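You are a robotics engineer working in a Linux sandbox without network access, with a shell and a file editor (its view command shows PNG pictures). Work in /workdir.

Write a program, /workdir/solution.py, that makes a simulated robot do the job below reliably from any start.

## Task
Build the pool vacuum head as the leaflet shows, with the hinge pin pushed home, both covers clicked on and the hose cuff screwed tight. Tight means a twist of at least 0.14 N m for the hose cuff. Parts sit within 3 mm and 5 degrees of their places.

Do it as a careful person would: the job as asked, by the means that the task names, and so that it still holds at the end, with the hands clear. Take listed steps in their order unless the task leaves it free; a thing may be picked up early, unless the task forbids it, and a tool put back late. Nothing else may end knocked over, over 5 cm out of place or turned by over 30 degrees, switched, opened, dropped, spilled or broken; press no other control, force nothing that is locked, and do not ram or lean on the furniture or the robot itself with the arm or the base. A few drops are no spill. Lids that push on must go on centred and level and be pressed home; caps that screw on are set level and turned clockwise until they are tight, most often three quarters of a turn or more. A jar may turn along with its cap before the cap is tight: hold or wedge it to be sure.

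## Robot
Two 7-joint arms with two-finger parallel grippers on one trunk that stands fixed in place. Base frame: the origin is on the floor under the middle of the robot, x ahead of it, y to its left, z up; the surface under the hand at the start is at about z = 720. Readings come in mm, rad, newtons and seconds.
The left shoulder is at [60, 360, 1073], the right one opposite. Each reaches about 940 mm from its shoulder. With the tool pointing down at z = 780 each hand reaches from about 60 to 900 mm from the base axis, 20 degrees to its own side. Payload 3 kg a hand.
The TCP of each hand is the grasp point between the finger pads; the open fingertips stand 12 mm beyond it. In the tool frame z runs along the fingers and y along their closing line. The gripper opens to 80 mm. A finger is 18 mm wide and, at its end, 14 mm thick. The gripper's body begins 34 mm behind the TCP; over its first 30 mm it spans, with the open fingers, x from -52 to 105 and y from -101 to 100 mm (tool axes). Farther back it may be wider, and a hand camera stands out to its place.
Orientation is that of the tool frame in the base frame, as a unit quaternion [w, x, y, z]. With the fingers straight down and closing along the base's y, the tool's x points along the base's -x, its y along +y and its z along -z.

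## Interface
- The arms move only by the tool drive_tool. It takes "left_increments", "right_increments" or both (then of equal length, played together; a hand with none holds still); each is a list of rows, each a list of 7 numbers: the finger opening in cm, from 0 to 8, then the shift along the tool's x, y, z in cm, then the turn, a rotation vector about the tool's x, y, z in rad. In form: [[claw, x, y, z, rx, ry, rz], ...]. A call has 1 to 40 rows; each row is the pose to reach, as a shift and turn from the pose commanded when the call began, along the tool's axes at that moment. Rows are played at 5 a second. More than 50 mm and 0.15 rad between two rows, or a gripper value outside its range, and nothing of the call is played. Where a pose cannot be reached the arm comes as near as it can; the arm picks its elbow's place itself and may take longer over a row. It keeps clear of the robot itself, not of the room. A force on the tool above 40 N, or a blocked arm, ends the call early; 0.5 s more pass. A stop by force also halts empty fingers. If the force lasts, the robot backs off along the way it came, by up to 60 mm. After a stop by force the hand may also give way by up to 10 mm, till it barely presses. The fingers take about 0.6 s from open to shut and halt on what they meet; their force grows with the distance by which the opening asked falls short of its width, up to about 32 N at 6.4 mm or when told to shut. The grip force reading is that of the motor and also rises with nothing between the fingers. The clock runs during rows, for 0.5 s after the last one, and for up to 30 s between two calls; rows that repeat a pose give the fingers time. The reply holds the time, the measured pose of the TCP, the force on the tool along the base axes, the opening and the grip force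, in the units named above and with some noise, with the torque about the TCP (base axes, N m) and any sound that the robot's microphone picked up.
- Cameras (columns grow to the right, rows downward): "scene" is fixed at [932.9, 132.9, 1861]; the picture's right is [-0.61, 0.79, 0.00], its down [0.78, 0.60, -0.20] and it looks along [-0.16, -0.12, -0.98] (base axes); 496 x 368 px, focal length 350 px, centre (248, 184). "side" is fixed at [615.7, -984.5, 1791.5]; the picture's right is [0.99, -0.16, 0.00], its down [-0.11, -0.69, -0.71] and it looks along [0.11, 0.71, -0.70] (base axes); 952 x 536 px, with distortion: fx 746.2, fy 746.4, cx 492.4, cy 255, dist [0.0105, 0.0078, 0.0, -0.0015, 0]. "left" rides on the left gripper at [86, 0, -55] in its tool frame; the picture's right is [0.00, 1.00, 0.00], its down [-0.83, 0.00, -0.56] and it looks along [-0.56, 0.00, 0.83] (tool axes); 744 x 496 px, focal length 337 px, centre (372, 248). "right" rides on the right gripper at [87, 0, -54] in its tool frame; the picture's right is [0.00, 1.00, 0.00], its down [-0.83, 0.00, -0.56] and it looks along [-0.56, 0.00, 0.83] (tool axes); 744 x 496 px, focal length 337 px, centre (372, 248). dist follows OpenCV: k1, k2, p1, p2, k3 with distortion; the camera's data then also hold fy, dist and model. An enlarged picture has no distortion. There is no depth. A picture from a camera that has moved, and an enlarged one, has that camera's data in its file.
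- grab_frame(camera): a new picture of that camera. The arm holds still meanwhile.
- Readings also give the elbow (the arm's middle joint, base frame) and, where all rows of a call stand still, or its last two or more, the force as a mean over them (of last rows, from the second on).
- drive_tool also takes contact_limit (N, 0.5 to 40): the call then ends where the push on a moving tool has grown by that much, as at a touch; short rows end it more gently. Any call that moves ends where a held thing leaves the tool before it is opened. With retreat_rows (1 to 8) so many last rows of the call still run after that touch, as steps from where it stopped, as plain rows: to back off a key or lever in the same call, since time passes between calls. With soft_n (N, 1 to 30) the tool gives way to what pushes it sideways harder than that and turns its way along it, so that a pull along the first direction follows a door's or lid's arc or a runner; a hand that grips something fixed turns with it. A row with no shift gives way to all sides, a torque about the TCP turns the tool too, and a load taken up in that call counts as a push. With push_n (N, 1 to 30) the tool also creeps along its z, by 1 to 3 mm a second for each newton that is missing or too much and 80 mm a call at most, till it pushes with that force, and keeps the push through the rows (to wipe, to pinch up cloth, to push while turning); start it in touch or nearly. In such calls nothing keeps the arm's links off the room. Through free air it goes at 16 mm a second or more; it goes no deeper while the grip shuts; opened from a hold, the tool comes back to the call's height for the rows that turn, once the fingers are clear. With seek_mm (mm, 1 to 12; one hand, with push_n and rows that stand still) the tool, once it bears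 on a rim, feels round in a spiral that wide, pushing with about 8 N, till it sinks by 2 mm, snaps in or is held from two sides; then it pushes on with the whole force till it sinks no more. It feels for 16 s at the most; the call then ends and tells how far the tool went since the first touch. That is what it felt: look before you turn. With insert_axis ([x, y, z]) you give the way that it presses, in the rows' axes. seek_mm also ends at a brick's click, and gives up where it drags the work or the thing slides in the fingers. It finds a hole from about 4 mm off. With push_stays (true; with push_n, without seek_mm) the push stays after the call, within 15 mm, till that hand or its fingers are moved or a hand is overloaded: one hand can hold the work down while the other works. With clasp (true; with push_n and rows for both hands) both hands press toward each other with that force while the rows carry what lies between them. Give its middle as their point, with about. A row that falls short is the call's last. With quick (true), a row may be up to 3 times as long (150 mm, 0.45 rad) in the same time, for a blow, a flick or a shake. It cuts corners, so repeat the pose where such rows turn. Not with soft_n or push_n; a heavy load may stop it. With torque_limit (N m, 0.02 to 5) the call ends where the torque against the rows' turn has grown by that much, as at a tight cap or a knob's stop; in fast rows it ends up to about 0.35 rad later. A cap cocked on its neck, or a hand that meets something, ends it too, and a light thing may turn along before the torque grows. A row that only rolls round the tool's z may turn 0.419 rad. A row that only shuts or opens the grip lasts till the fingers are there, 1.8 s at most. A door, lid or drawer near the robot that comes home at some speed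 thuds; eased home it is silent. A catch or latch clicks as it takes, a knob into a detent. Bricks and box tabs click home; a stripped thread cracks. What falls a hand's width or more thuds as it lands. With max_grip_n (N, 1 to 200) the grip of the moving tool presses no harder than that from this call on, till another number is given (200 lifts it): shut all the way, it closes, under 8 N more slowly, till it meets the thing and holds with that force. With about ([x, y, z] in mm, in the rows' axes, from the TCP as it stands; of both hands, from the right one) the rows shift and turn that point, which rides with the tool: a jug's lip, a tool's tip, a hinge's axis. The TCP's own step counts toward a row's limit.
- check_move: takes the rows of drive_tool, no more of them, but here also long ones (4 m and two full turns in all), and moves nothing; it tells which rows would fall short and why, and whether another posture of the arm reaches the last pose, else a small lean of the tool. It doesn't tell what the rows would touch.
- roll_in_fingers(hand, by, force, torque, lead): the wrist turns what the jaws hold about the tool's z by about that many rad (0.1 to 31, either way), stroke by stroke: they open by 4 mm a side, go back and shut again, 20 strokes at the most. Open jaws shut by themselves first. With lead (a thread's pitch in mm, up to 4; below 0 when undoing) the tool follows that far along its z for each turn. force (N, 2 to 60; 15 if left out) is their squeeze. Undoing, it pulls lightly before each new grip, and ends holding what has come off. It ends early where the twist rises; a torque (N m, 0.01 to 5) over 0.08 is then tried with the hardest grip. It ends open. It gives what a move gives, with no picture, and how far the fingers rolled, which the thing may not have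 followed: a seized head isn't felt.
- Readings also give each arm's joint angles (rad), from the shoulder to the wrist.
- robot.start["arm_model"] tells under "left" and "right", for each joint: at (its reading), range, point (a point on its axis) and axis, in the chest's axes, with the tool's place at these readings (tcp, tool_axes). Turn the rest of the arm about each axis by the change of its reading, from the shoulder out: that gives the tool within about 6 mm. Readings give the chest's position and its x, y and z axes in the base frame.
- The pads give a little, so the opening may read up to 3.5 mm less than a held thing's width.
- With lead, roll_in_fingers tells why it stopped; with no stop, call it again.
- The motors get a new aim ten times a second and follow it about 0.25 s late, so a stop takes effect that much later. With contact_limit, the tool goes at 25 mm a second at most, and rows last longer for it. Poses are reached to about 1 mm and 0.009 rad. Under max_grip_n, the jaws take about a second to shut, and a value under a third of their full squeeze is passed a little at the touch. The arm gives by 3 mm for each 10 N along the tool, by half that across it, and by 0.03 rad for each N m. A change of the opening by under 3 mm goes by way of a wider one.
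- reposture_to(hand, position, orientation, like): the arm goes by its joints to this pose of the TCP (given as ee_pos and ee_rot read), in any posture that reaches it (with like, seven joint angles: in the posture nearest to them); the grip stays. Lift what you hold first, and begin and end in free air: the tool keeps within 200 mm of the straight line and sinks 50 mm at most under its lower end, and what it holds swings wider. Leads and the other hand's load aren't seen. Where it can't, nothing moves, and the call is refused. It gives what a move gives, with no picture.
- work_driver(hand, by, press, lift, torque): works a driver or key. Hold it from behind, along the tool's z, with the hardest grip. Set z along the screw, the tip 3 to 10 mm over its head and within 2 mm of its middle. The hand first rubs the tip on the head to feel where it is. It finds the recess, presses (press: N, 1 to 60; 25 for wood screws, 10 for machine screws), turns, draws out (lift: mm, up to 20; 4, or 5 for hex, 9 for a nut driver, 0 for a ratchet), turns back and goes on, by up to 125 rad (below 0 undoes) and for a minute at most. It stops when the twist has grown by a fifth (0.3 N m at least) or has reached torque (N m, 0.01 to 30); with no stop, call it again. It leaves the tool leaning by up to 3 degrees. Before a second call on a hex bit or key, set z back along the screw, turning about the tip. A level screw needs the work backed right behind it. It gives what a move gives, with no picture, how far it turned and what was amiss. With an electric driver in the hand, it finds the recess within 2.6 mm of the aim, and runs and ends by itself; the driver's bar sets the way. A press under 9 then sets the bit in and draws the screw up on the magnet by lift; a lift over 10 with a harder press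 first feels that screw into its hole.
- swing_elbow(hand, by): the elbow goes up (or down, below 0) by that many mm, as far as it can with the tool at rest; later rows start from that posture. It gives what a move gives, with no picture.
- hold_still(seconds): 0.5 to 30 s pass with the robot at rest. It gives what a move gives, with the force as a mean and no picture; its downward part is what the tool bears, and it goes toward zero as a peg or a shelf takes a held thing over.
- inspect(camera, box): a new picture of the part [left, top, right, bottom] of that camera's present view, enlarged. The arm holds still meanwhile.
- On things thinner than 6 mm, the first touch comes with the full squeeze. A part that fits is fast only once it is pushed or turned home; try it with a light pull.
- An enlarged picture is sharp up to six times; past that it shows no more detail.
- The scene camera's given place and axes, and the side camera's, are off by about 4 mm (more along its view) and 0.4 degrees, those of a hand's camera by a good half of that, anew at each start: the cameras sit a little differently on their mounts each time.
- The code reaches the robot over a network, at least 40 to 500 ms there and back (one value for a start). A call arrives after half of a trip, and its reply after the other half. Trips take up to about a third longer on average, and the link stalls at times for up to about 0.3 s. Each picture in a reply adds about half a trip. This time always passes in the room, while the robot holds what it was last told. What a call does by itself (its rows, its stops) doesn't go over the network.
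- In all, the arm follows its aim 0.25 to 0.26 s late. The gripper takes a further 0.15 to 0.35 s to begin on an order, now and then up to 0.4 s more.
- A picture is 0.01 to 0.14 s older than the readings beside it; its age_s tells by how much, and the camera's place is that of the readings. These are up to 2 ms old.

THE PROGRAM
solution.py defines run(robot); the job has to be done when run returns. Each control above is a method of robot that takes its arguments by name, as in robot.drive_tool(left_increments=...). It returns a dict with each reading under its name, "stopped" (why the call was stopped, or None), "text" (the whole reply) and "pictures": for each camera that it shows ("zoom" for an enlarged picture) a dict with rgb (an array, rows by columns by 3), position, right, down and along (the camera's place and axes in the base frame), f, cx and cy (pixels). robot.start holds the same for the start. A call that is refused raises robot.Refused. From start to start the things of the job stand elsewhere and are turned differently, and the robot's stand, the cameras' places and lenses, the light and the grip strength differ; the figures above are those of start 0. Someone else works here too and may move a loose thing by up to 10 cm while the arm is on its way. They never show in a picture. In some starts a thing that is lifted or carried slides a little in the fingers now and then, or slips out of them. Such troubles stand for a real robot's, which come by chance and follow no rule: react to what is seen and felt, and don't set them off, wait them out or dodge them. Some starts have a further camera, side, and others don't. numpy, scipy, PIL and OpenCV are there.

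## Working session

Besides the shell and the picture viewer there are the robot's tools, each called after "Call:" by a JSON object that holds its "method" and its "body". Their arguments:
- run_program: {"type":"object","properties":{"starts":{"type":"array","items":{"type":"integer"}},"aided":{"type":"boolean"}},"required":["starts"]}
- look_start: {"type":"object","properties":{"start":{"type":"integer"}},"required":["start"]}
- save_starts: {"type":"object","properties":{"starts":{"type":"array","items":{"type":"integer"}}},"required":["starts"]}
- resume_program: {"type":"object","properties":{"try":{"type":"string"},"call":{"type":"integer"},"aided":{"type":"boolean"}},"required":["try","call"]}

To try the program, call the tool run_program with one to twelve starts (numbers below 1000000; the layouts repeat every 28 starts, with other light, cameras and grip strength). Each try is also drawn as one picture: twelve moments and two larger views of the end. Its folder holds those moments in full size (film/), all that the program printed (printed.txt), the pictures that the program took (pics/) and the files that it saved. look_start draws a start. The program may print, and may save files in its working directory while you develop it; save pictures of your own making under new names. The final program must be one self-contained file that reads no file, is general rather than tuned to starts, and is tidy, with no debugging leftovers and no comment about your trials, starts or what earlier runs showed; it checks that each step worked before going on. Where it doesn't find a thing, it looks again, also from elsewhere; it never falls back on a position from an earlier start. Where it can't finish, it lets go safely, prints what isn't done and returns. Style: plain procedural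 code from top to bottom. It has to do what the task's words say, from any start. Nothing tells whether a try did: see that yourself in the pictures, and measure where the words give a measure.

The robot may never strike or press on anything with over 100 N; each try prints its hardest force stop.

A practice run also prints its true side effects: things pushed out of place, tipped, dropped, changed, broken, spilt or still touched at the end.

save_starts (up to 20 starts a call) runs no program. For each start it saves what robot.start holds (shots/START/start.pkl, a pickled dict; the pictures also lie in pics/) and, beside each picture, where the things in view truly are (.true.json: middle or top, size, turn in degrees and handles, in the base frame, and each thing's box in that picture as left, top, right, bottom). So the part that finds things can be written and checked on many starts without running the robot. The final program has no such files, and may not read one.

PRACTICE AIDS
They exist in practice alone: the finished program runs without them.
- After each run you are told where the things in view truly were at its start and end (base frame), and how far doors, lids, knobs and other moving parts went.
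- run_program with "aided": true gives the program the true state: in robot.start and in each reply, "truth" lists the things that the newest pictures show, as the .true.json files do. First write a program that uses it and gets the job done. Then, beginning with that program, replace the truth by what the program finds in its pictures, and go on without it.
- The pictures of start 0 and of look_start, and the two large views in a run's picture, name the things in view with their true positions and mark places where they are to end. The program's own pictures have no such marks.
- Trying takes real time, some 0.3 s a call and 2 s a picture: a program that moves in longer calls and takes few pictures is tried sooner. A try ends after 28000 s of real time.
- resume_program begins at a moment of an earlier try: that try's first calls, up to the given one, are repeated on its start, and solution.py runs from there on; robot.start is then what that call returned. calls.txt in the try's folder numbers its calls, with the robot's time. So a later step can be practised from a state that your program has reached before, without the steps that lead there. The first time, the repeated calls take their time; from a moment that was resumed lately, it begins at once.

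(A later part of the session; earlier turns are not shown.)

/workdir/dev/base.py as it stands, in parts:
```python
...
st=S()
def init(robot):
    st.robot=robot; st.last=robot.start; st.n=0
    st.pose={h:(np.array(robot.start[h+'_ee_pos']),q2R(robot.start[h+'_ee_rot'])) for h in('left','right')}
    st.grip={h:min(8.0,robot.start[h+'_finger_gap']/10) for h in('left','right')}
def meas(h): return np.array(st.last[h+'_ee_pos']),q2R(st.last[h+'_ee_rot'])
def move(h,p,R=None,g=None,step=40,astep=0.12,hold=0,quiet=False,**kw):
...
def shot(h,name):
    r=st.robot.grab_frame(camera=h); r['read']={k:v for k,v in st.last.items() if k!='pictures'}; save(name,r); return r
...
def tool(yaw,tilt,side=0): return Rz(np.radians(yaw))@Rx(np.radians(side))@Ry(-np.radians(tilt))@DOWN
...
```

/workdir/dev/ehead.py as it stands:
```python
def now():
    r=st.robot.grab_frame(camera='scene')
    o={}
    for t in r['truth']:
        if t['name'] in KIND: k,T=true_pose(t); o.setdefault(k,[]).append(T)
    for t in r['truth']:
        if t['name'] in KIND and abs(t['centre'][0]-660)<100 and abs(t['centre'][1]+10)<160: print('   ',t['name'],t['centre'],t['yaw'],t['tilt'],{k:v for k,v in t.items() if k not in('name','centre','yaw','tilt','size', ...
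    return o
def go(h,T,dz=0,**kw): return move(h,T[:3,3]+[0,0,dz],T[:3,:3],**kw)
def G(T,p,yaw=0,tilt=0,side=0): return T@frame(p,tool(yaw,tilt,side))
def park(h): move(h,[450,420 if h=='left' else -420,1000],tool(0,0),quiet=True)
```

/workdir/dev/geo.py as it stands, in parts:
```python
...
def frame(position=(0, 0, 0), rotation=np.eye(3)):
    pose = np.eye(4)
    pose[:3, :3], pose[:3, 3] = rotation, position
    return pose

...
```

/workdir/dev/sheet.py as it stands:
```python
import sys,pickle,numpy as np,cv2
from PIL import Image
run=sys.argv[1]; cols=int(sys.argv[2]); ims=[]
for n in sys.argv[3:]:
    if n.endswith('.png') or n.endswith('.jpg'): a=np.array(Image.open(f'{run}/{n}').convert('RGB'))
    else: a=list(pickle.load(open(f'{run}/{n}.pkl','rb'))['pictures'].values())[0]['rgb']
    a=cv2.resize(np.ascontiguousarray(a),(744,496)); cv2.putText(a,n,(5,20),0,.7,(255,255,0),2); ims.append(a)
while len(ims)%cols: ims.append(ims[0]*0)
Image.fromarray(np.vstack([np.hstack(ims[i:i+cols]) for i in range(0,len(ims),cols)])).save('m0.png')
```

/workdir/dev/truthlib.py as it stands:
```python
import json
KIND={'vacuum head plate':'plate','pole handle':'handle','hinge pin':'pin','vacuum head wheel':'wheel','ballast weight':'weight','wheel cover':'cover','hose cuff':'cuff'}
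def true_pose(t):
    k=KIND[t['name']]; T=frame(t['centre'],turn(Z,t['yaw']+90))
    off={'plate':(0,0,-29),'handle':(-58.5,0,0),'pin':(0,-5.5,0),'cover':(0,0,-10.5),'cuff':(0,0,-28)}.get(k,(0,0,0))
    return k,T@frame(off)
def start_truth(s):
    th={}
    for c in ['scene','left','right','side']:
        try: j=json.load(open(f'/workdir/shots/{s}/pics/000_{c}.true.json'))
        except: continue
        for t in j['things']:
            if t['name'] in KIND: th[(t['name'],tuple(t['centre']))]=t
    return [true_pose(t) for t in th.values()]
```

Call:
{"method": "resume_program", "body": {"try": "008_start3", "call": 110, "aided": true}}

```text
start 3: the program ran to its end; ended at 370 s after 92 calls; force stops 1, the hardest at 40 N; side effects: none; picture: runs/009_start3/film.png
truly, at the start (base frame, mm): vacuum head plate middle [741.0, 26.0, 749.0], turned -89.0 degrees; pole handle middle [648.0, -188.0, 733.0], turned -66.0 degrees; hinge pin middle [604.0, -304.0, 730.0], turned -64.0 degrees; vacuum head wheel middle [847.0, -189.0, 748.0], turned -96.0 degrees; ballast weight middle [619.0, 473.0, 728.0], turned -109.0 degrees; vacuum head wheel middle [841.0, -248.0, 748.0], turned -96.0 degrees; ballast weight middle [646.0, 359.0, 728.0], turned -96.0 degrees; vacuum head wheel middle [833.0, -308.0, 748.0], turned -96.0 degrees; ballast weight middle [670.0, 306.0, 728.0], turned -82.0 degrees; vacuum head wheel middle [830.0, -368.0, 748.0], turned -96.0 degrees; ballast weight middle [682.0, 238.0, 728.0], turned -66.0 degrees; wheel cover middle [892.0, 448.0, 730.0], turned -72.0 degrees; wheel cover middle [823.0, 292.0, 730.0], turned -85.0 degrees; hose cuff middle [719.0, -334.0, 748.0], turned -66.0 degrees
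truly, at the end (base frame, mm): vacuum head plate middle [661.0, -11.0, 749.0], turned -90.0 degrees; pole handle middle [720.0, -10.0, 766.0], turned -90.0 degrees; hinge pin middle [661.0, -25.0, 766.0], turned -91.0 degrees; vacuum head wheel middle [716.0, 89.0, 743.0], turned -90.0 degrees; vacuum head wheel middle [607.0, 89.0, 743.0], turned -90.0 degrees; ballast weight middle [662.0, 58.0, 742.0], turned -90.0 degrees; vacuum head wheel middle [717.0, -111.0, 743.0], turned -90.0 degrees; ballast weight middle [662.0, -79.0, 742.0], turned -90.0 degrees; vacuum head wheel middle [830.0, -372.0, 748.0], turned -97.0 degrees; ballast weight middle [661.0, -142.0, 742.0], turned -90.0 degrees; wheel cover middle [661.0, 89.0, 763.0], turned -90.0 degrees; wheel cover middle [661.0, -111.0, 763.0], turned -90.0 degrees; hose cuff middle [719.0, -334.0, 748.0], turned -66.0 degrees; slotted lateral middle [761.0, -552.0, 734.0], turned -87.0 degrees; slotted lateral middle [751.0, -618.0, 734.0], turned -92.0 degrees
 0 {}
    vacuum head wheel [607.0, 90.0, 743.0] -90.0 15 {}
    ballast weight [662.0, 59.0, 742.0] -90.0 0 {}
    vacuum head wheel [717.0, -111.0, 743.0] -90.0 15 {}
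    ballast weight [662.0, -79.0, 742.0] -90.0 0 {}
    ballast weight [661.0, -142.0, 742.0] -90.0 0 {}
    wheel cover [661.0, -111.0, 763.0] -90.0 0 {}
left -> [661.  89. 792.] err [ 1.   0.4 -0.6] ang 0.003  F [0.3, 0.4, -1.1] T [0.0, 0.0, 0.02] gap 13.3 29.2 ['stops so far: 1, the hardest at 40 N']
left -> [661.  89. 788.] err [1.  0.6 0.1] ang 0.003  F [-0.4, -0.3, 0.7] T [0.0, -0.01, 0.02] gap 13.3 29.4 ['stops so far: 1, the hardest at 40 N']
left -> [661.  89. 769.] err [0.3 0.1 1.5] ang 0.0036 stopped in row 5 (left hand): the force on the tool changed by as much F [0.3, 1.7, -3.3] T [0.01, -0.07, 0.02] gap 13.3 29.1 ['heard: snap', 'stops so far: 1, the hardest at 40 N']
left -> [661.3  89.1 769.5] err [0. 0. 1.] ang 0.0  F [-1.6, 0.7, -0.2] T [0.04, -0.17, -0.05] gap 13.3 29.1 ['stops so far: 1, the hardest at 40 N']
left -> [661.3  89.1 768.5] err [0. 0. 2.] ang 0.0  F [0.7, 0.1, 2.0] T [0.08, -0.1, -0.05] gap 13.3 29.0 ['stops so far: 1, the hardest at 40 N']
left -> [661.3  89.1 767.5] err [0.1 0.  3. ] ang 0.0  F [-2.1, 1.6, 7.2] T [0.02, -0.12, 0.02] gap 13.3 29.3 ['stops so far: 1, the hardest at 40 N']
left -> [661.3  89.1 766.5] err [0.1 0.  4. ] ang 0.0  F [-4.5, 3.0, 12.0] T [0.04, 0.03, -0.01] gap 13.3 28.8 ['stops so far: 1, the hardest at 40 N']
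left -> [661.3  89.1 765.5] err [ 0.1 -0.1  5. ] ang 0.0  F [-6.1, 4.1, 17.8] T [0.09, 0.11, -0.03] gap 13.3 29.2 ['stops so far: 1, the hardest at 40 N']
left -> [661.3  89.1 764.5] err [ 0.2 -0.1  6. ] ang 0.0028  F [-9.9, 5.1, 25.8] T [0.08, 0.16, -0.03] gap 13.3 29.7 ['stops so far: 1, the hardest at 40 N']
left -> [661.5  89.  770.5] err [-0.2  0.   0. ] ang 0.002  F [0.0, 0.1, 0.4] T [-0.03, 0.03, 0.02] gap 29.3 0.1 ['stops so far: 1, the hardest at 40 N']
    vacuum head plate [661.0, -11.0, 749.0] -90.0 0 {}
    pole handle [720.0, -10.0, 766.0] -90.0 0 {}
    hinge pin [661.0, -25.0, 766.0] -91.0 38 {}
    vacuum head wheel [716.0, 89.0, 743.0] -90.0 15 {}
    vacuum head wheel [607.0, 89.0, 743.0] -90.0 15 {}
    ballast weight [662.0, 58.0, 742.0] -90.0 0 {}
    vacuum head wheel [717.0, -111.0, 743.0] -90.0 15 {}
    ballast weight [662.0, -79.0, 742.0] -90.0 0 {}
    ballast weight [661.0, -142.0, 742.0] -90.0 0 {}
    wheel cover [661.0, 89.0, 763.0] -90.0 0 {}
    wheel cover [661.0, -111.0, 763.0] -90.0 0 {}
```

```bash
cd /workdir; sed -e "s/'stops so far[^']*'//" runs/009_start3/printed.txt | grep -v '^    ' | cut -c1-250 | head -42; grep -n grab runs/009_start3/calls.txt | head -14 | tr '\n' ';'; python dev/sheet.py runs/009_start3 3 b-131 b-69 b131 k-100 kk-100 kk100
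```

```text
left -> [682.2 238.  739.2] err [0.2 0.  0.2] ang 0.0025  F [0.4, -0.2, -0.7] T [-0.01, -0.02, 0.01] gap 19.9 29.4 []
left -> [ 661. -141.  771.] err [-0.6  0.1 -0.7] ang 0.0066  F [-0.8, 0.2, -1.2] T [0.02, 0.01, 0.0] gap 19.9 28.5 []
left -> [ 661. -141.  765.] err [ 0.2 -0.1 -0.1] ang 0.0035  F [-0.6, 0.8, -1.5] T [0.03, 0.0, -0.01] gap 19.9 28.9 []
left -> [ 661. -141.  753.] err [-0.6 -0.1  0.3] ang 0.0049  F [1.0, -0.8, 0.4] T [-0.02, 0.01, 0.01] gap 19.9 28.8 []
left -> [ 660.7 -141.   753.2] err [-0.6  -0.15 -0.75] ang 0.0024  F [0.3, -0.3, -0.1] T [-0.01, -0.01, -0.01] gap 26.8 0.1 []
left -> [670.2 306.  738.2] err [ 0.15  0.05 -0.8 ] ang 0.0037  F [0.8, 0.9, -0.2] T [0.0, 0.0, 0.01] gap 55.6 29.1 []
left -> [661. -79. 771.] err [-0.5 -0.9  0. ] ang 0.004  F [0.2, 0.3, -1.7] T [0.01, 0.01, 0.0] gap 55.6 28.8 []
left -> [661. -79. 765.] err [-0.8 -0.2  0. ] ang 0.004  F [-1.5, -1.3, -2.0] T [0.05, 0.0, 0.02] gap 55.6 29.0 []
left -> [661. -79. 753.] err [0.7 0.  0.2] ang 0.0063  F [-0.2, 0.4, -1.3] T [0.02, -0.03, 0.0] gap 55.6 28.8 []
left -> [661.4 -79.  753.1] err [ 0.25 -0.1   0.2 ] ang 0.0032  F [0.0, 0.2, 0.4] T [0.06, -0.03, 0.0] gap 62.6 0.1 []
left -> [645.9 359.  738.8] err [-0.1   0.05 -0.1 ] ang 0.0026  F [-0.6, 0.2, -0.5] T [-0.02, 0.06, 0.01] gap 20.0 28.4 []
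left -> [661.  59. 771.] err [-0.3 -0.8  0.3] ang 0.0057  F [0.2, 0.2, -0.8] T [0.02, -0.01, -0.02] gap 20.0 29.3 []
left -> [661.  59. 765.] err [0.3 0.2 0.1] ang 0.0057  F [0.3, -0.7, -1.3] T [-0.05, 0.02, 0.02] gap 20.0 29.1 []
left -> [661.  59. 753.] err [ 0.4  0.1 -0.2] ang 0.0082 stopped in row 5 (left hand): the force on the tool changed by as much F [1.0, 0.2, -0.2] T [-0.01, 0.02, -0.01] gap 20.0 29.2 []
left -> [661.4  59.1 752.8] err [0. 0. 0.] ang 0.0  F [0.2, -0.3, 0.0] T [-0.03, -0.03, 0.02] gap 26.7 0.1 []
left -> [619.  473.2 739.2] err [0.05 0.25 0.15] ang 0.001  F [-0.1, 0.5, 1.0] T [0.0, -0.02, 0.01] gap 19.5 28.9 []
left -> [661. 121. 771.] err [0.5 0.5 0.2] ang 0.0049  F [1.1, -0.3, -1.1] T [-0.02, 0.0, 0.05] gap 19.5 28.9 []
left -> [661. 121. 765.] err [-0.1 -0.6  0.2] ang 0.0049  F [-0.7, 0.2, -1.2] T [-0.01, -0.04, 0.0] gap 19.5 29.1 []
left -> [661. 121. 753.] err [-0.2 -0.6  0.2] ang 0.0049 stopped in row 5 (left hand): the force on the tool changed by as much F [0.3, 0.7, -0.7] T [-0.03, 0.02, -0.04] gap 19.5 29.0 []
left -> [660.8 120.4 753.2] err [0. 0. 0.] ang 0.0  F [-0.1, -0.7, 0.1] T [-0.03, -0.02, 0.02] gap 26.7 0.0 []
left -> [823.  292.  737.5] err [0.2 0.2 0.8] ang 0.0042  F [-0.2, 0.5, 2.1] T [-0.06, 0.01, -0.02] gap 29.5 0.0 []
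left -> [823.1 292.1 737.9] err [0.2 0.  0.5] ang 0.0059  F [1.4, -0.2, 2.9] T [-0.05, -0.25, 0.04] gap 13.1 29.0 []
left -> [ 661. -110.  792.] err [-0.2  0.4  0.5] ang 0.0023  F [-0.5, -0.3, 0.0] T [0.02, -0.01, -0.01] gap 13.1 28.2 []
left -> [ 661. -110.  788.] err [0.1 0.2 0.2] ang 0.0023  F [-0.4, 0.4, 0.0] T [0.05, 0.0, 0.0] gap 13.1 28.3 []
left -> [ 661. -110.  769.] err [-0.2  0.   1.4] ang 0.0064 stopped in row 6 (left hand): the force on the tool changed by as much F [0.6, -1.0, -1.8] T [0.1, 0.03, 0.0] gap 13.1 29.2 ['heard: snap', ]
left -> [ 660.8 -110.   769.4] err [0.1 0.  1. ] ang 0.0  F [2.2, -2.0, -2.5] T [-0.05, -0.1, -0.07] gap 13.1 28.8 []
left -> [ 660.8 -110.   768.4] err [ 0.2 -0.1  2. ] ang 0.0  F [-3.4, 2.4, 7.0] T [0.11, 0.05, -0.03] gap 13.1 29.3 []
left -> [ 660.8 -110.   767.4] err [ 0.3 -0.2  3. ] ang 0.0  F [-0.6, 0.5, 6.5] T [0.0, -0.08, -0.04] gap 13.1 28.8 []
left -> [ 660.8 -110.   766.4] err [ 0.4 -0.3  4. ] ang 0.002  F [-3.3, 3.0, 11.3] T [0.18, 0.11, 0.05] gap 13.1 29.3 []
left -> [ 660.8 -110.   765.4] err [ 0.5 -0.3  5. ] ang 0.0022  F [-1.8, 2.8, 15.0] T [0.07, 0.05, -0.01] gap 13.1 29.0 []
left -> [ 660.8 -110.   764.4] err [ 0.5 -0.4  6. ] ang 0.0036  F [-3.3, 5.5, 21.4] T [0.17, 0.21, -0.02] gap 13.1 28.9 []
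left -> [ 660.8 -110.   763.4] err [ 0.5 -0.4  7.1] ang 0.0028  F [-4.8, 6.8, 29.8] T [0.22, 0.19, 0.01] gap 13.1 28.9 []
left -> [ 661.3 -110.4  770.5] err [ 0.3 -0.1  0. ] ang 0.0045  F [0.3, 0.5, 0.7] T [0.01, 0.01, -0.02] gap 29.5 0.1 []
left -> [892.  448.  737.5] err [ 0.2 -0.1  0.7] ang 0.0063  F [-0.6, -0.7, 3.4] T [-0.05, 0.03, 0.0] gap 29.5 0.0 []
left -> [892.1 448.  737.8] err [ 0.1  -0.05  0.35] ang 0.0035  F [0.4, 0.4, 2.9] T [0.06, 0.06, -0.01] gap 13.3 28.0 []
left -> [661.  89. 792.] err [ 1.   0.4 -0.6] ang 0.003  F [0.3, 0.4, -1.1] T [0.0, 0.0, 0.02] gap 13.3 29.2 []
left -> [661.  89. 788.] err [1.  0.6 0.1] ang 0.003  F [-0.4, -0.3, 0.7] T [0.0, -0.01, 0.02] gap 13.3 29.4 []
left -> [661.  89. 769.] err [0.3 0.1 1.5] ang 0.0036 stopped in row 5 (left hand): the force on the tool changed by as much F [0.3, 1.7, -3.3] T [0.01, -0.07, 0.02] gap 13.3 29.1 ['heard: snap', ]
left -> [661.3  89.1 769.5] err [0. 0. 1.] ang 0.0  F [-1.6, 0.7, -0.2] T [0.04, -0.17, -0.05] gap 13.3 29.1 []
left -> [661.3  89.1 768.5] err [0. 0. 2.] ang 0.0  F [0.7, 0.1, 2.0] T [0.08, -0.1, -0.05] gap 13.3 29.0 []
left -> [661.3  89.1 767.5] err [0.1 0.  3. ] ang 0.0  F [-2.1, 1.6, 7.2] T [0.02, -0.12, 0.02] gap 13.3 29.3 []
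left -> [661.3  89.1 766.5] err [0.1 0.  4. ] ang 0.0  F [-4.5, 3.0, 12.0] T [0.04, 0.03, -0.01] gap 13.3 28.8 []
3:3 4.3 s grab_frame;10:10 15.0 s grab_frame;21:21 37.3 s grab_frame;24:24 42.4 s grab_frame;26:26 45.1 s grab_frame;28:28 47.3 s grab_frame;30:30 49.1 s grab_frame;32:32 54.1 s grab_frame;36:36 60.7 s grab_frame;39:39 65.3 s grab_frame;54:54 90.0 s grab_frame;57:57 93.7 s grab_frame;59:59 97.7 s grab_frame;69:69 123.1 s grab_frame;
```

View /workdir/m0.png

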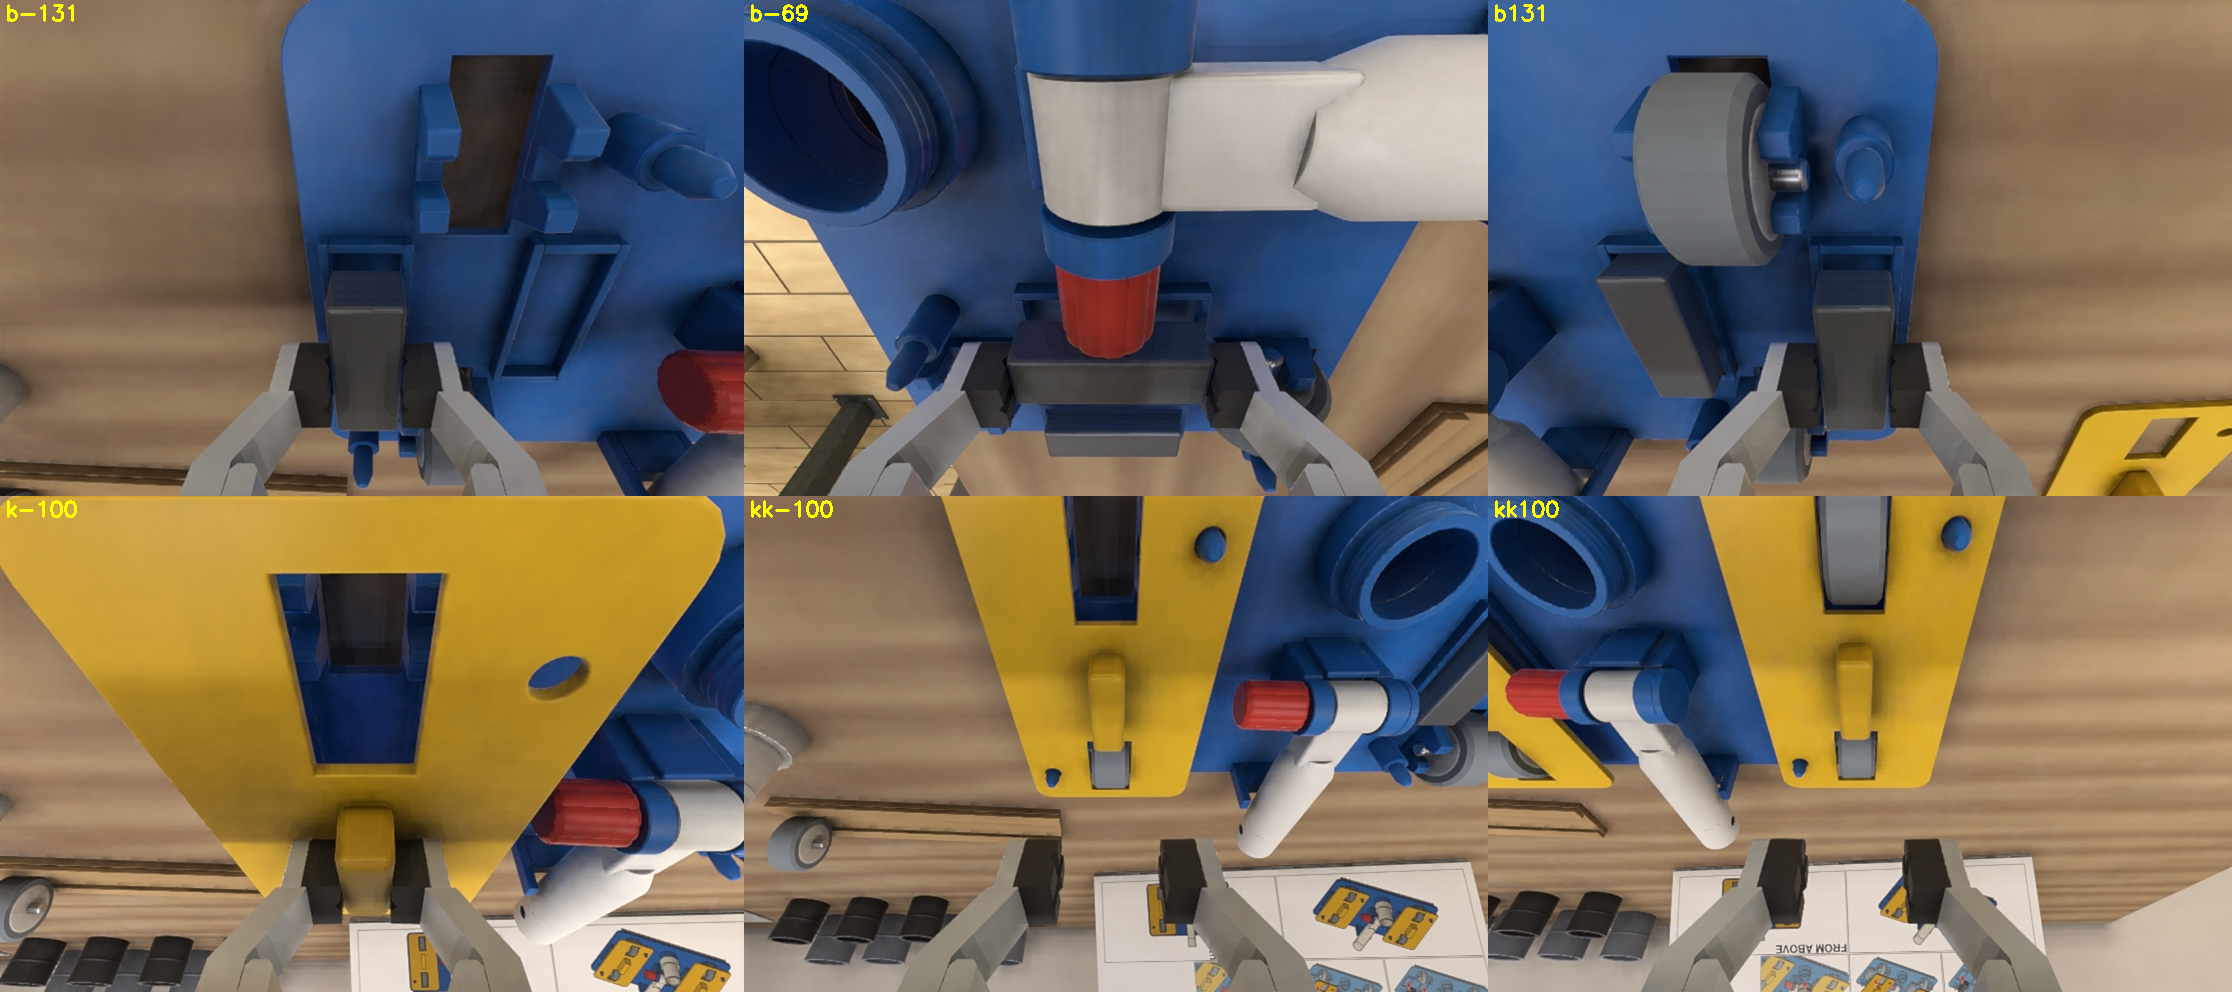

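```bash
cd /workdir; cat > dev/e8.py <<'EOF'
def run(robot):
    init(robot)
    o=now(); P=o['plate'][0]; C=frame(o['cuff'][0][:3,3])
    g=G(C,(0,0,44),0,0)
    go('right',g,90,g=6); shot('right','c0'); go('right',g,0,step=15,hold=2); move('right',None,g=0,hold=4); go('right',g,100,step=20)
    g=G(P,(-52,0,42+44),150,0)
    go('right',g,50); go('right',g,10,hold=3);  go('right',g,8,hold=3); shot('right','c1'); go('right',g,-16,step=3,hold=2,contact_limit=4); shot('right','c2'); now()
    for k in range(11):
        r=robot.drive_tool(right_increments=[[0,0,0,0,0,0,a] for a in(.12,.24,.35,.35,.35)],push_n=4,torque_limit=.25)
        print(k,r['right_ee_pos'],r['right_force'],r['right_wrist_torque'],r['right_joint angles'][-1],r['stopped'],[l for l in r['text'].split('\n') if not l.startswith(('left_','right_','chest','time_s','stops so'))])
        if r['stopped']: break
    st.last=r; shot('right','c3'); now()
EOF
cat dev/base.py dev/geo.py dev/truthlib.py dev/ehead.py dev/e8.py > solution.py; tail -3 runs/009_start3/calls.txt
```

```text
200 366.2 s grab_frame
201 369.3 s drive_tool
202 369.5 s grab_frame
```

Call:
{"method": "resume_program", "body": {"try": "009_start3", "call": 201, "aided": true}}

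```text
start 3: the program ran to its end; ended at 410 s after 26 calls; force stops 0; side effects: vac cuff is still touched; picture: runs/010_start3/film.png
truly, at the start (base frame, mm): vacuum head plate middle [741.0, 26.0, 749.0], turned -89.0 degrees; pole handle middle [648.0, -188.0, 733.0], turned -66.0 degrees; hinge pin middle [604.0, -304.0, 730.0], turned -64.0 degrees; vacuum head wheel middle [847.0, -189.0, 748.0], turned -96.0 degrees; ballast weight middle [619.0, 473.0, 728.0], turned -109.0 degrees; vacuum head wheel middle [841.0, -248.0, 748.0], turned -96.0 degrees; ballast weight middle [646.0, 359.0, 728.0], turned -96.0 degrees; vacuum head wheel middle [833.0, -308.0, 748.0], turned -96.0 degrees; ballast weight middle [670.0, 306.0, 728.0], turned -82.0 degrees; vacuum head wheel middle [830.0, -368.0, 748.0], turned -96.0 degrees; ballast weight middle [682.0, 238.0, 728.0], turned -66.0 degrees; wheel cover middle [892.0, 448.0, 730.0], turned -72.0 degrees; wheel cover middle [823.0, 292.0, 730.0], turned -85.0 degrees; hose cuff middle [719.0, -334.0, 748.0], turned -66.0 degrees
truly, at the end (base frame, mm): vacuum head plate middle [663.0, -11.0, 749.0], turned -90.0 degrees; pole handle middle [721.0, -10.0, 766.0], turned -90.0 degrees; hinge pin middle [662.0, -25.0, 766.0], turned -91.0 degrees; vacuum head wheel middle [718.0, 90.0, 743.0], turned -90.0 degrees; ballast weight middle [664.0, 120.0, 742.0], turned -90.0 degrees; vacuum head wheel middle [609.0, 89.0, 743.0], turned -90.0 degrees; ballast weight middle [663.0, 59.0, 742.0], turned -91.0 degrees; vacuum head wheel middle [718.0, -111.0, 743.0], turned -90.0 degrees; ballast weight middle [663.0, -80.0, 742.0], turned -91.0 degrees; vacuum head wheel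 middle [830.0, -372.0, 748.0], turned -97.0 degrees; ballast weight middle [662.0, -142.0, 742.0], turned -91.0 degrees; wheel cover middle [663.0, 89.0, 763.0], turned -90.0 degrees; wheel cover middle [662.0, -111.0, 763.0], turned -90.0 degrees; hose cuff middle [611.0, -11.0, 784.0], turned -137.0 degrees; wheel rest middle [839.0, -278.0, 725.0], turned -95.0 degrees; leaflet middle [1047.0, 84.0, 853.0], turned -84.0 degrees
.0] -90.0 15 {}
    ballast weight [662.0, -80.0, 742.0] -90.0 0 {}
    ballast weight [661.0, -142.0, 742.0] -91.0 0 {}
    wheel cover [662.0, 89.0, 763.0] -90.0 0 {}
    wheel cover [662.0, -111.0, 763.0] -90.0 0 {}
    hose cuff [610.0, -11.0, 786.0] 84.0 0 {}
0 [610.5, -11.4, 801.3] [-1.8, -1.1, 4.2] [0.0, 0.02, -0.02] -1.279 None ["right joints allow a turn about the tool's z of: [4.363, -2.443]"]
1 [610.4, -11.4, 801.2] [-1.0, -0.3, 3.1] [0.03, -0.01, 0.04] -0.965 None ["right joints allow a turn about the tool's z of: [4.014, -2.793]"]
2 [610.2, -11.4, 801.0] [-3.6, -2.5, 3.5] [-0.02, -0.04, 0.01] -0.646 None ["right joints allow a turn about the tool's z of: [3.665, -3.142]"]
3 [610.4, -11.4, 801.1] [-4.3, -0.1, 5.9] [-0.05, 0.01, 0.02] -0.339 None ["right joints allow a turn about the tool's z of: [3.316, -3.491]"]
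4 [610.2, -11.3, 800.9] [-2.9, 0.7, 3.3] [-0.03, 0.01, 0.0] -0.028 None ["right joints allow a turn about the tool's z of: [2.967, -3.84]"]
5 [610.1, -11.1, 800.8] [-3.6, 0.0, 2.5] [-0.02, 0.01, -0.01] 0.276 None ["right joints allow a turn about the tool's z of: [2.618, -4.189]"]
6 [609.7, -10.7, 800.5] [-3.5, 0.3, 3.7] [-0.02, -0.06, 0.01] 0.586 None ["right joints allow a turn about the tool's z of: [2.269, -4.538]"]
7 [609.8, -10.4, 800.3] [-4.7, 0.2, 5.5] [-0.01, 0.02, -0.02] 0.892 None ["right joints allow a turn about the tool's z of: [1.92, -4.887]"]
8 [609.9, -10.2, 800.2] [-2.2, 1.7, 1.4] [-0.02, 0.0, 0.02] 1.192 None ["right joints allow a turn about the tool's z of: [1.396, -5.236]"]
9 [610.2, -10.2, 800.1] [-2.6, 2.5, 4.5] [-0.08, 0.12, -0.02] 1.494 None ["right joints allow a turn about the tool's z of: [1.047, -5.585]"]
10 [610.4, -10.1, 799.9] [-3.2, 2.7, 4.9] [-0.06, 0.07, -0.04] 1.798 None ["right joints allow a turn about the tool's z of: [0.698, -5.934]"]
    vacuum head plate [663.0, -11.0, 749.0] -90.0 0 {}
    pole handle [721.0, -10.0, 766.0] -90.0 0 {}
    hinge pin [662.0, -25.0, 766.0] -91.0 38 {}
    vacuum head wheel [718.0, 90.0, 743.0] -90.0 15 {}
    ballast weight [664.0, 120.0, 742.0] -90.0 0 {}
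    vacuum head wheel [609.0, 89.0, 743.0] -90.0 15 {}
    ballast weight [663.0, 59.0, 742.0] -91.0 0 {}
    vacuum head wheel [718.0, -111.0, 743.0] -90.0 15 {}
    ballast weight [663.0, -80.0, 742.0] -91.0 0 {}
    ballast weight [662.0, -142.0, 742.0] -91.0 0 {}
    wheel cover [663.0, 89.0, 763.0] -90.0 0 {}
    wheel cover [662.0, -111.0, 763.0] -90.0 0 {}
    hose cuff [611.0, -11.0, 784.0] -137.0 0 {}
```

```bash
cd /workdir; grep -v '^    ' runs/010_start3/printed.txt | head -9 | cut -c1-260; cat > dev/e9.py <<'EOF'
def run(robot):
    init(robot); st.grip['right']=0
    for j in range(3):
        move('right',None,g=4.8,hold=3)
        p,R=meas('right'); move('right',None,tool(150,0),astep=.14,hold=2); move('right',None,g=0,hold=3)
        for k in range(22):
            r=robot.drive_tool(right_increments=[[0,0,0,0,0,0,a] for a in(.06,.12,.18,.18,.18)],push_n=3,torque_limit=.3)
            print(k,r['right_ee_pos'],r['right_force'],r['right_wrist_torque'],r['right_joint angles'][-1],r['stopped'],[l for l in r['text'].split('\n') if not l.startswith(('left_','right_','chest','time_s','stops so','right joints'))])
            if r['stopped']: break
        st.last=r; st.pose['right']=meas('right'); now()
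        if r['stopped']: break
    for k in range(5):
        r=robot.drive_tool(right_increments=[[0,0,0,0,0,0,.02]]*4); print(r['right_wrist_torque'],r['right_joint angles'][-1],r['text'][-60:])
    st.last=r; st.pose['right']=meas('right')
    move('right',None,g=5.5,hold=3); move('right',st.pose['right'][0]+[0,0,80]); shot('right','c4'); now()
EOF
cat dev/base.py dev/geo.py dev/truthlib.py dev/ehead.py dev/e9.py | sed "s/and abs(t\['centre'\]\[0\]-660)<100/and KIND[t['name']] in('plate','cuff','pin')/" > solution.py; tail -4 runs/010_start3/calls.txt
```

```text
right -> [ 719. -334.  854.] err [ 0.3 -1.4  1.5] ang 0.0035  F [-0.8, -0.1, -0.3] T [0.02, -0.02, -0.02] gap 60.0 0.1 ['stops so far: 1, the hardest at 40 N']
right -> [ 719. -334.  764.] err [-1.1  1.  -0.2] ang 0.0049  F [-0.8, -0.5, -0.2] T [-0.01, 0.04, -0.01] gap 60.0 0.1 ['stops so far: 1, the hardest at 40 N']
right -> [ 718.4 -333.5  763.9] err [-0.45  0.4   0.  ] ang 0.0081  F [0.3, 0.3, 0.5] T [0.0, -0.02, 0.01] gap 37.2 28.8 ['stops so far: 1, the hardest at 40 N']
right -> [ 719. -334.  864.] err [-0.4  1.2 -0.9] ang 0.0057  F [-0.5, -0.1, -1.4] T [0.02, -0.02, 0.02] gap 37.2 28.9 ['stops so far: 1, the hardest at 40 N']
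right -> [611. -11. 856.] err [ 0.4 -0.5  0. ] ang 0.0062  F [0.0, -0.1, -0.2] T [-0.01, -0.01, -0.02] gap 37.2 29.1 ['stops so far: 1, the hardest at 40 N']
right -> [611. -11. 816.] err [0.2 0.4 0.2] ang 0.0041  F [0.4, -0.1, 0.6] T [0.02, 0.05, 0.02] gap 37.2 29.0 ['stops so far: 1, the hardest at 40 N']
right -> [611. -11. 814.] err [-0.2 -0.5  0.2] ang 0.0041  F [0.0, -0.3, -0.5] T [-0.02, -0.01, 0.02] gap 37.2 29.0 ['stops so far: 1, the hardest at 40 N']
right -> [611. -11. 790.] err [-0.4 -0.2 11.5] ang 0.0041 stopped in row 6 (right hand): the force on the tool changed by as muc F [-0.2, 0.3, 0.1] T [0.01, 0.0, 0.0] gap 37.2 28.8 ['stops so far: 1, the hardest at 40 N']
0 [610.5, -11.4, 801.3] [-1.8, -1.1, 4.2] [0.0, 0.02, -0.02] -1.279 None ["right joints allow a turn about the tool's z of: [4.363, -2.443]"]
224 407.5 s drive_tool
225 409.3 s drive_tool
226 409.6 s grab_frame
227 410.0 s grab_frame
```

Call:
{"method": "resume_program", "body": {"try": "010_start3", "call": 225, "aided": true}}

```text
start 3: the program ran to its end; ended at 504 s after 87 calls; force stops 0; side effects: none; picture: runs/011_start3/film.png
truly, at the start (base frame, mm): vacuum head plate middle [741.0, 26.0, 749.0], turned -89.0 degrees; pole handle middle [648.0, -188.0, 733.0], turned -66.0 degrees; hinge pin middle [604.0, -304.0, 730.0], turned -64.0 degrees; vacuum head wheel middle [847.0, -189.0, 748.0], turned -96.0 degrees; ballast weight middle [619.0, 473.0, 728.0], turned -109.0 degrees; vacuum head wheel middle [841.0, -248.0, 748.0], turned -96.0 degrees; ballast weight middle [646.0, 359.0, 728.0], turned -96.0 degrees; vacuum head wheel middle [833.0, -308.0, 748.0], turned -96.0 degrees; ballast weight middle [670.0, 306.0, 728.0], turned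 -82.0 degrees; vacuum head wheel middle [830.0, -368.0, 748.0], turned -96.0 degrees; ballast weight middle [682.0, 238.0, 728.0], turned -66.0 degrees; wheel cover middle [892.0, 448.0, 730.0], turned -72.0 degrees; wheel cover middle [823.0, 292.0, 730.0], turned -85.0 degrees; hose cuff middle [719.0, -334.0, 748.0], turned -66.0 degrees
truly, at the end (base frame, mm): vacuum head plate middle [657.0, -5.0, 749.0], turned -92.0 degrees; pole handle middle [715.0, -6.0, 766.0], turned -92.0 degrees; hinge pin middle [656.0, -20.0, 766.0], turned -92.0 degrees; vacuum head wheel middle [715.0, 94.0, 743.0], turned -92.0 degrees; vacuum head wheel middle [605.0, 96.0, 743.0], turned -92.0 degrees; vacuum head wheel middle [709.0, -107.0, 743.0], turned -92.0 degrees; ballast weight middle [655.0, -74.0, 742.0], turned -92.0 degrees; vacuum head wheel middle [830.0, -372.0, 748.0], turned -97.0 degrees; ballast weight middle [652.0, -136.0, 742.0], turned -92.0 degrees; wheel cover middle [660.0, 95.0, 763.0], turned -92.0 degrees; wheel cover middle [654.0, -105.0, 763.0], turned -92.0 degrees; hose cuff middle [605.0, -4.0, 784.0], turned -140.0 degrees; wheel rest middle [839.0, -278.0, 725.0], turned -95.0 degrees; leaflet middle [1047.0, 84.0, 853.0], turned -84.0 degrees
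ched as far as the arm can: row 1 (row 1: joint 7 at its end (1 is at the shoulder); short by 0.0 mm and 0.052 rad)']
16 [609.6, -8.7, 799.2] [3.6, -0.2, 0.1] [0.03, 0.0, 0.06] 2.075 None ['right hand out of reach, approached as far as the arm can: row 1 (row 1: joint 7 at its end (1 is at the shoulder); short by 0.0 mm and 0.052 rad)']
17 [609.6, -8.7, 799.2] [1.7, -0.8, 0.0] [0.04, 0.01, 0.02] 2.075 None ['right hand out of reach, approached as far as the arm can: row 1 (row 1: joint 7 at its end (1 is at the shoulder); short by 0.0 mm and 0.052 rad)']
18 [609.6, -8.7, 799.2] [1.9, -0.6, 0.1] [-0.02, -0.02, -0.01] 2.075 None ['right hand out of reach, approached as far as the arm can: row 1 (row 1: joint 7 at its end (1 is at the shoulder); short by 0.0 mm and 0.052 rad)']
19 [609.6, -8.7, 799.2] [2.0, -1.4, -0.2] [0.0, -0.01, 0.0] 2.075 None ['right hand out of reach, approached as far as the arm can: row 1 (row 1: joint 7 at its end (1 is at the shoulder); short by 0.0 mm and 0.052 rad)']
20 [609.6, -8.7, 799.2] [2.3, -1.1, -1.5] [-0.02, -0.03, -0.02] 2.075 None ['right hand out of reach, approached as far as the arm can: row 1 (row 1: joint 7 at its end (1 is at the shoulder); short by 0.0 mm and 0.052 rad)']
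21 [609.6, -8.7, 799.2] [2.8, -1.0, 0.0] [0.0, -0.03, -0.03] 2.075 None ['right hand out of reach, approached as far as the arm can: row 1 (row 1: joint 7 at its end (1 is at the shoulder); short by 0.0 mm and 0.052 rad)']
    vacuum head plate [661.0, -10.0, 749.0] -91.0 0 {}
    hinge pin [661.0, -25.0, 766.0] -91.0 38 {}
    hose cuff [609.0, -9.0, 784.0] -140.0 0 {}
[0.01, -0.02, -0.03] 2.079 [0.0001, -0.0001, 1.0]]
stops so far: 1, the hardest at 40 N
[-0.19, 0.06, -0.04] 2.079  0.0], [0.0, 0.0, 1.0]]
stops so far: 1, the hardest at 40 N
[-0.18, 0.02, 0.01] 2.08 0], [0.0001, 0.0, 1.0]]
stops so far: 1, the hardest at 40 N
[-0.25, 0.06, -0.02] 2.08 0], [0.0002, 0.0, 1.0]]
stops so far: 1, the hardest at 40 N
[-0.29, 0.05, 0.0] 2.08 0], [0.0001, 0.0, 1.0]]
stops so far: 1, the hardest at 40 N
right -> [605.6  -2.9 799.4] err [0. 0. 0.] ang 0.002  F [-0.5, 0.7, -0.1] T [-0.01, -0.02, -0.01] gap 55.6 0.1 ['stops so far: 1, the hardest at 40 N']
right -> [605.6  -2.9 879.4] err [-0.2 -1.4  2.5] ang 0.0078  F [-0.6, -0.5, -0.1] T [0.01, 0.02, 0.0] gap 55.6 0.1 ['stops so far: 1, the hardest at 40 N']
    vacuum head plate [657.0, -5.0, 749.0] -92.0 0 {}
    hinge pin [656.0, -20.0, 766.0] -92.0 38 {}
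    hose cuff [605.0, -4.0, 784.0] -140.0 0 {}
```

```bash
cd /workdir; cut -c1-150 runs/011_start3/printed.txt | awk 'NR<=32 || (NR>=50 && NR<=62)'; python dev/sheet.py runs/010_start3 2 c0 c1 c2 c3
```

```text
right -> [610.4  -9.9 799.7] err [0. 0. 0.] ang 0.0  F [0.3, -0.5, -0.6] T [0.02, 0.03, 0.01] gap 48.4 0.0 ['stops so far: 1, the hardest at 40 N']
right -> [610.4  -9.9 799.7] err [ 0.2  0.5 -0.5] ang 1.4858  F [0.3, 0.4, -0.5] T [0.01, 0.01, 0.02] gap 48.4 0.1 ['right hand out of reach, approach
right -> [610.5  -9.6 799.4] err [ 0.3  -0.35 -0.45] ang 0.7429  F [3.8, -0.5, 0.4] T [0.04, -0.02, 0.0] gap 36.7 29.2 ['stops so far: 1, the hardest 
0 [610.8, -10.0, 799.0] [2.5, -0.9, 0.3] [0.03, 0.02, -0.01] 2.072 None ['right hand out of reach, approached as far as the arm can: row 1 (row 1: joi
1 [610.8, -10.0, 799.0] [3.4, -1.1, 0.0] [0.0, 0.05, 0.0] 2.072 None ['right hand out of reach, approached as far as the arm can: row 1 (row 1: joint 
2 [610.8, -10.0, 799.0] [2.7, -0.3, 0.4] [0.02, 0.03, 0.06] 2.072 None ['right hand out of reach, approached as far as the arm can: row 1 (row 1: join
3 [610.8, -10.0, 799.0] [2.6, -1.0, 0.2] [0.01, 0.05, 0.06] 2.072 None ['right hand out of reach, approached as far as the arm can: row 1 (row 1: join
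4 [610.7, -10.0, 799.0] [2.9, -1.9, 0.3] [0.03, 0.05, 0.04] 2.072 None ['right hand out of reach, approached as far as the arm can: row 1 (row 1: join
5 [610.7, -10.0, 799.0] [3.4, 0.6, 0.4] [0.05, 0.03, 0.0] 2.072 None ['right hand out of reach, approached as far as the arm can: row 1 (row 1: joint 
6 [610.7, -10.0, 799.0] [3.5, -0.8, 0.5] [0.06, 0.02, 0.06] 2.072 None ['right hand out of reach, approached as far as the arm can: row 1 (row 1: join
7 [610.7, -10.0, 799.0] [2.9, -0.8, 0.0] [0.07, 0.01, 0.01] 2.072 None ['right hand out of reach, approached as far as the arm can: row 1 (row 1: join
8 [610.7, -10.0, 799.0] [2.5, -0.2, 0.1] [0.1, 0.01, 0.05] 2.072 None ['right hand out of reach, approached as far as the arm can: row 1 (row 1: joint
9 [610.7, -10.0, 799.0] [3.1, -0.7, -0.3] [0.06, 0.01, 0.05] 2.072 None ['right hand out of reach, approached as far as the arm can: row 1 (row 1: joi
10 [610.6, -10.0, 799.0] [2.9, -1.1, -0.3] [0.09, 0.05, 0.04] 2.072 None ['right hand out of reach, approached as far as the arm can: row 1 (row 1: jo
11 [610.6, -10.0, 799.0] [2.4, -1.3, 0.3] [0.07, 0.03, 0.02] 2.072 None ['right hand out of reach, approached as far as the arm can: row 1 (row 1: joi
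12 [610.6, -10.0, 799.0] [2.3, 0.0, -0.8] [0.11, 0.06, 0.03] 2.072 None ['right hand out of reach, approached as far as the arm can: row 1 (row 1: joi
13 [610.6, -10.0, 799.0] [3.3, -0.9, 0.5] [0.05, 0.04, 0.03] 2.072 None ['right hand out of reach, approached as far as the arm can: row 1 (row 1: joi
14 [610.6, -10.0, 799.0] [2.5, -0.9, 0.4] [0.1, 0.04, 0.02] 2.072 None ['right hand out of reach, approached as far as the arm can: row 1 (row 1: join
15 [610.6, -10.0, 799.0] [2.4, -0.7, -0.6] [0.05, 0.05, 0.02] 2.072 None ['right hand out of reach, approached as far as the arm can: row 1 (row 1: jo
16 [610.6, -10.0, 799.0] [2.2, 0.2, -0.6] [0.13, 0.06, -0.01] 2.072 None ['right hand out of reach, approached as far as the arm can: row 1 (row 1: jo
17 [610.6, -10.0, 799.0] [2.7, -1.2, 0.8] [0.12, 0.03, 0.06] 2.072 None ['right hand out of reach, approached as far as the arm can: row 1 (row 1: joi
18 [610.6, -10.0, 799.0] [1.6, -1.1, 0.1] [0.11, 0.07, 0.04] 2.072 None ['right hand out of reach, approached as far as the arm can: row 1 (row 1: joi
19 [610.5, -10.0, 799.0] [3.3, -0.6, 0.5] [0.09, 0.06, 0.01] 2.072 None ['right hand out of reach, approached as far as the arm can: row 1 (row 1: joi
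20 [610.5, -10.0, 799.0] [2.0, -0.3, -0.2] [0.09, 0.03, 0.01] 2.072 None ['right hand out of reach, approached as far as the arm can: row 1 (row 1: jo
21 [610.5, -10.0, 799.0] [2.6, -0.5, 0.2] [0.04, 0.03, 0.04] 2.072 None ['right hand out of reach, approached as far as the arm can: row 1 (row 1: joi
    vacuum head plate [662.0, -11.0, 749.0] -90.0 0 {}
    hinge pin [662.0, -25.0, 766.0] -91.0 38 {}
    hose cuff [610.0, -10.0, 784.0] -139.0 0 {}
right -> [610.5 -10.  799. ] err [-0.9  0.3  0.2] ang 0.0  F [0.1, 0.1, -0.2] T [-0.02, 0.03, -0.02] gap 48.7 0.0 ['stops so far: 1, the hardest at 40
right -> [610.   -9.8 799.1] err [-0.45  0.15  0.1 ] ang 1.4858  F [0.6, -1.5, -1.3] T [-0.02, 0.04, 0.02] gap 48.7 0.0 ['right hand out of reach, app
right -> [609.8  -9.8 799.2] err [-0.03 -0.03  0.15] ang 0.7429  F [0.2, 0.2, -0.1] T [0.05, 0.01, 0.0] gap 36.3 28.8 ['stops so far: 1, the hardest a
0 [609.7, -9.8, 799.3] [0.5, -3.0, 0.5] [0.05, 0.02, 0.01] 2.072 None ['right hand out of reach, approached as far as the arm can: row 1 (row 1: joint
18 [609.6, -9.6, 799.2] [1.6, -2.2, 0.6] [0.05, 0.06, 0.02] 2.072 None ['right hand out of reach, approached as far as the arm can: row 1 (row 1: join
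19 [609.6, -9.6, 799.2] [0.5, -2.3, -0.4] [0.06, 0.04, 0.02] 2.072 None ['right hand out of reach, approached as far as the arm can: row 1 (row 1: joi
20 [609.6, -9.6, 799.2] [0.6, -3.3, -0.7] [0.06, 0.02, -0.01] 2.072 None ['right hand out of reach, approached as far as the arm can: row 1 (row 1: jo
21 [609.6, -9.6, 799.2] [-0.1, -3.7, 0.7] [0.03, 0.04, 0.01] 2.072 None ['right hand out of reach, approached as far as the arm can: row 1 (row 1: joi
    vacuum head plate [662.0, -10.0, 749.0] -91.0 0 {}
    hinge pin [661.0, -25.0, 766.0] -91.0 38 {}
    hose cuff [610.0, -10.0, 784.0] -140.0 0 {}
right -> [609.6  -9.6 799.2] err [0.2 0.9 0. ] ang 0.0  F [0.3, 0.0, -0.6] T [-0.01, 0.01, 0.01] gap 48.6 0.0 ['stops so far: 1, the hardest at 40 N']
right -> [609.7  -9.1 799.2] err [0.1  0.45 0.  ] ang 1.4858  F [-0.1, -0.5, 1.2] T [-0.01, 0.01, -0.01] gap 48.6 0.1 ['right hand out of reach, appro
right -> [609.8  -8.9 799.2] err [0.15 0.22 0.  ] ang 0.7411  F [0.1, -0.1, 0.2] T [-0.01, -0.01, 0.01] gap 36.6 28.8 ['stops so far: 1, the hardest a
0 [609.8, -8.7, 799.2] [2.7, -0.5, -0.5] [-0.01, -0.01, 0.01] 2.075 None ['right hand out of reach, approached as far as the arm can: row 1 (row 1: jo
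1 [609.8, -8.7, 799.2] [2.5, -0.5, 0.3] [-0.03, -0.01, 0.03] 2.075 None ['right hand out of reach, approached as far as the arm can: row 1 (row 1: joi
2 [609.7, -8.7, 799.2] [4.2, -0.5, 0.1] [0.01, -0.02, 0.03] 2.075 None ['right hand out of reach, approached as far as the arm can: row 1 (row 1: join
```

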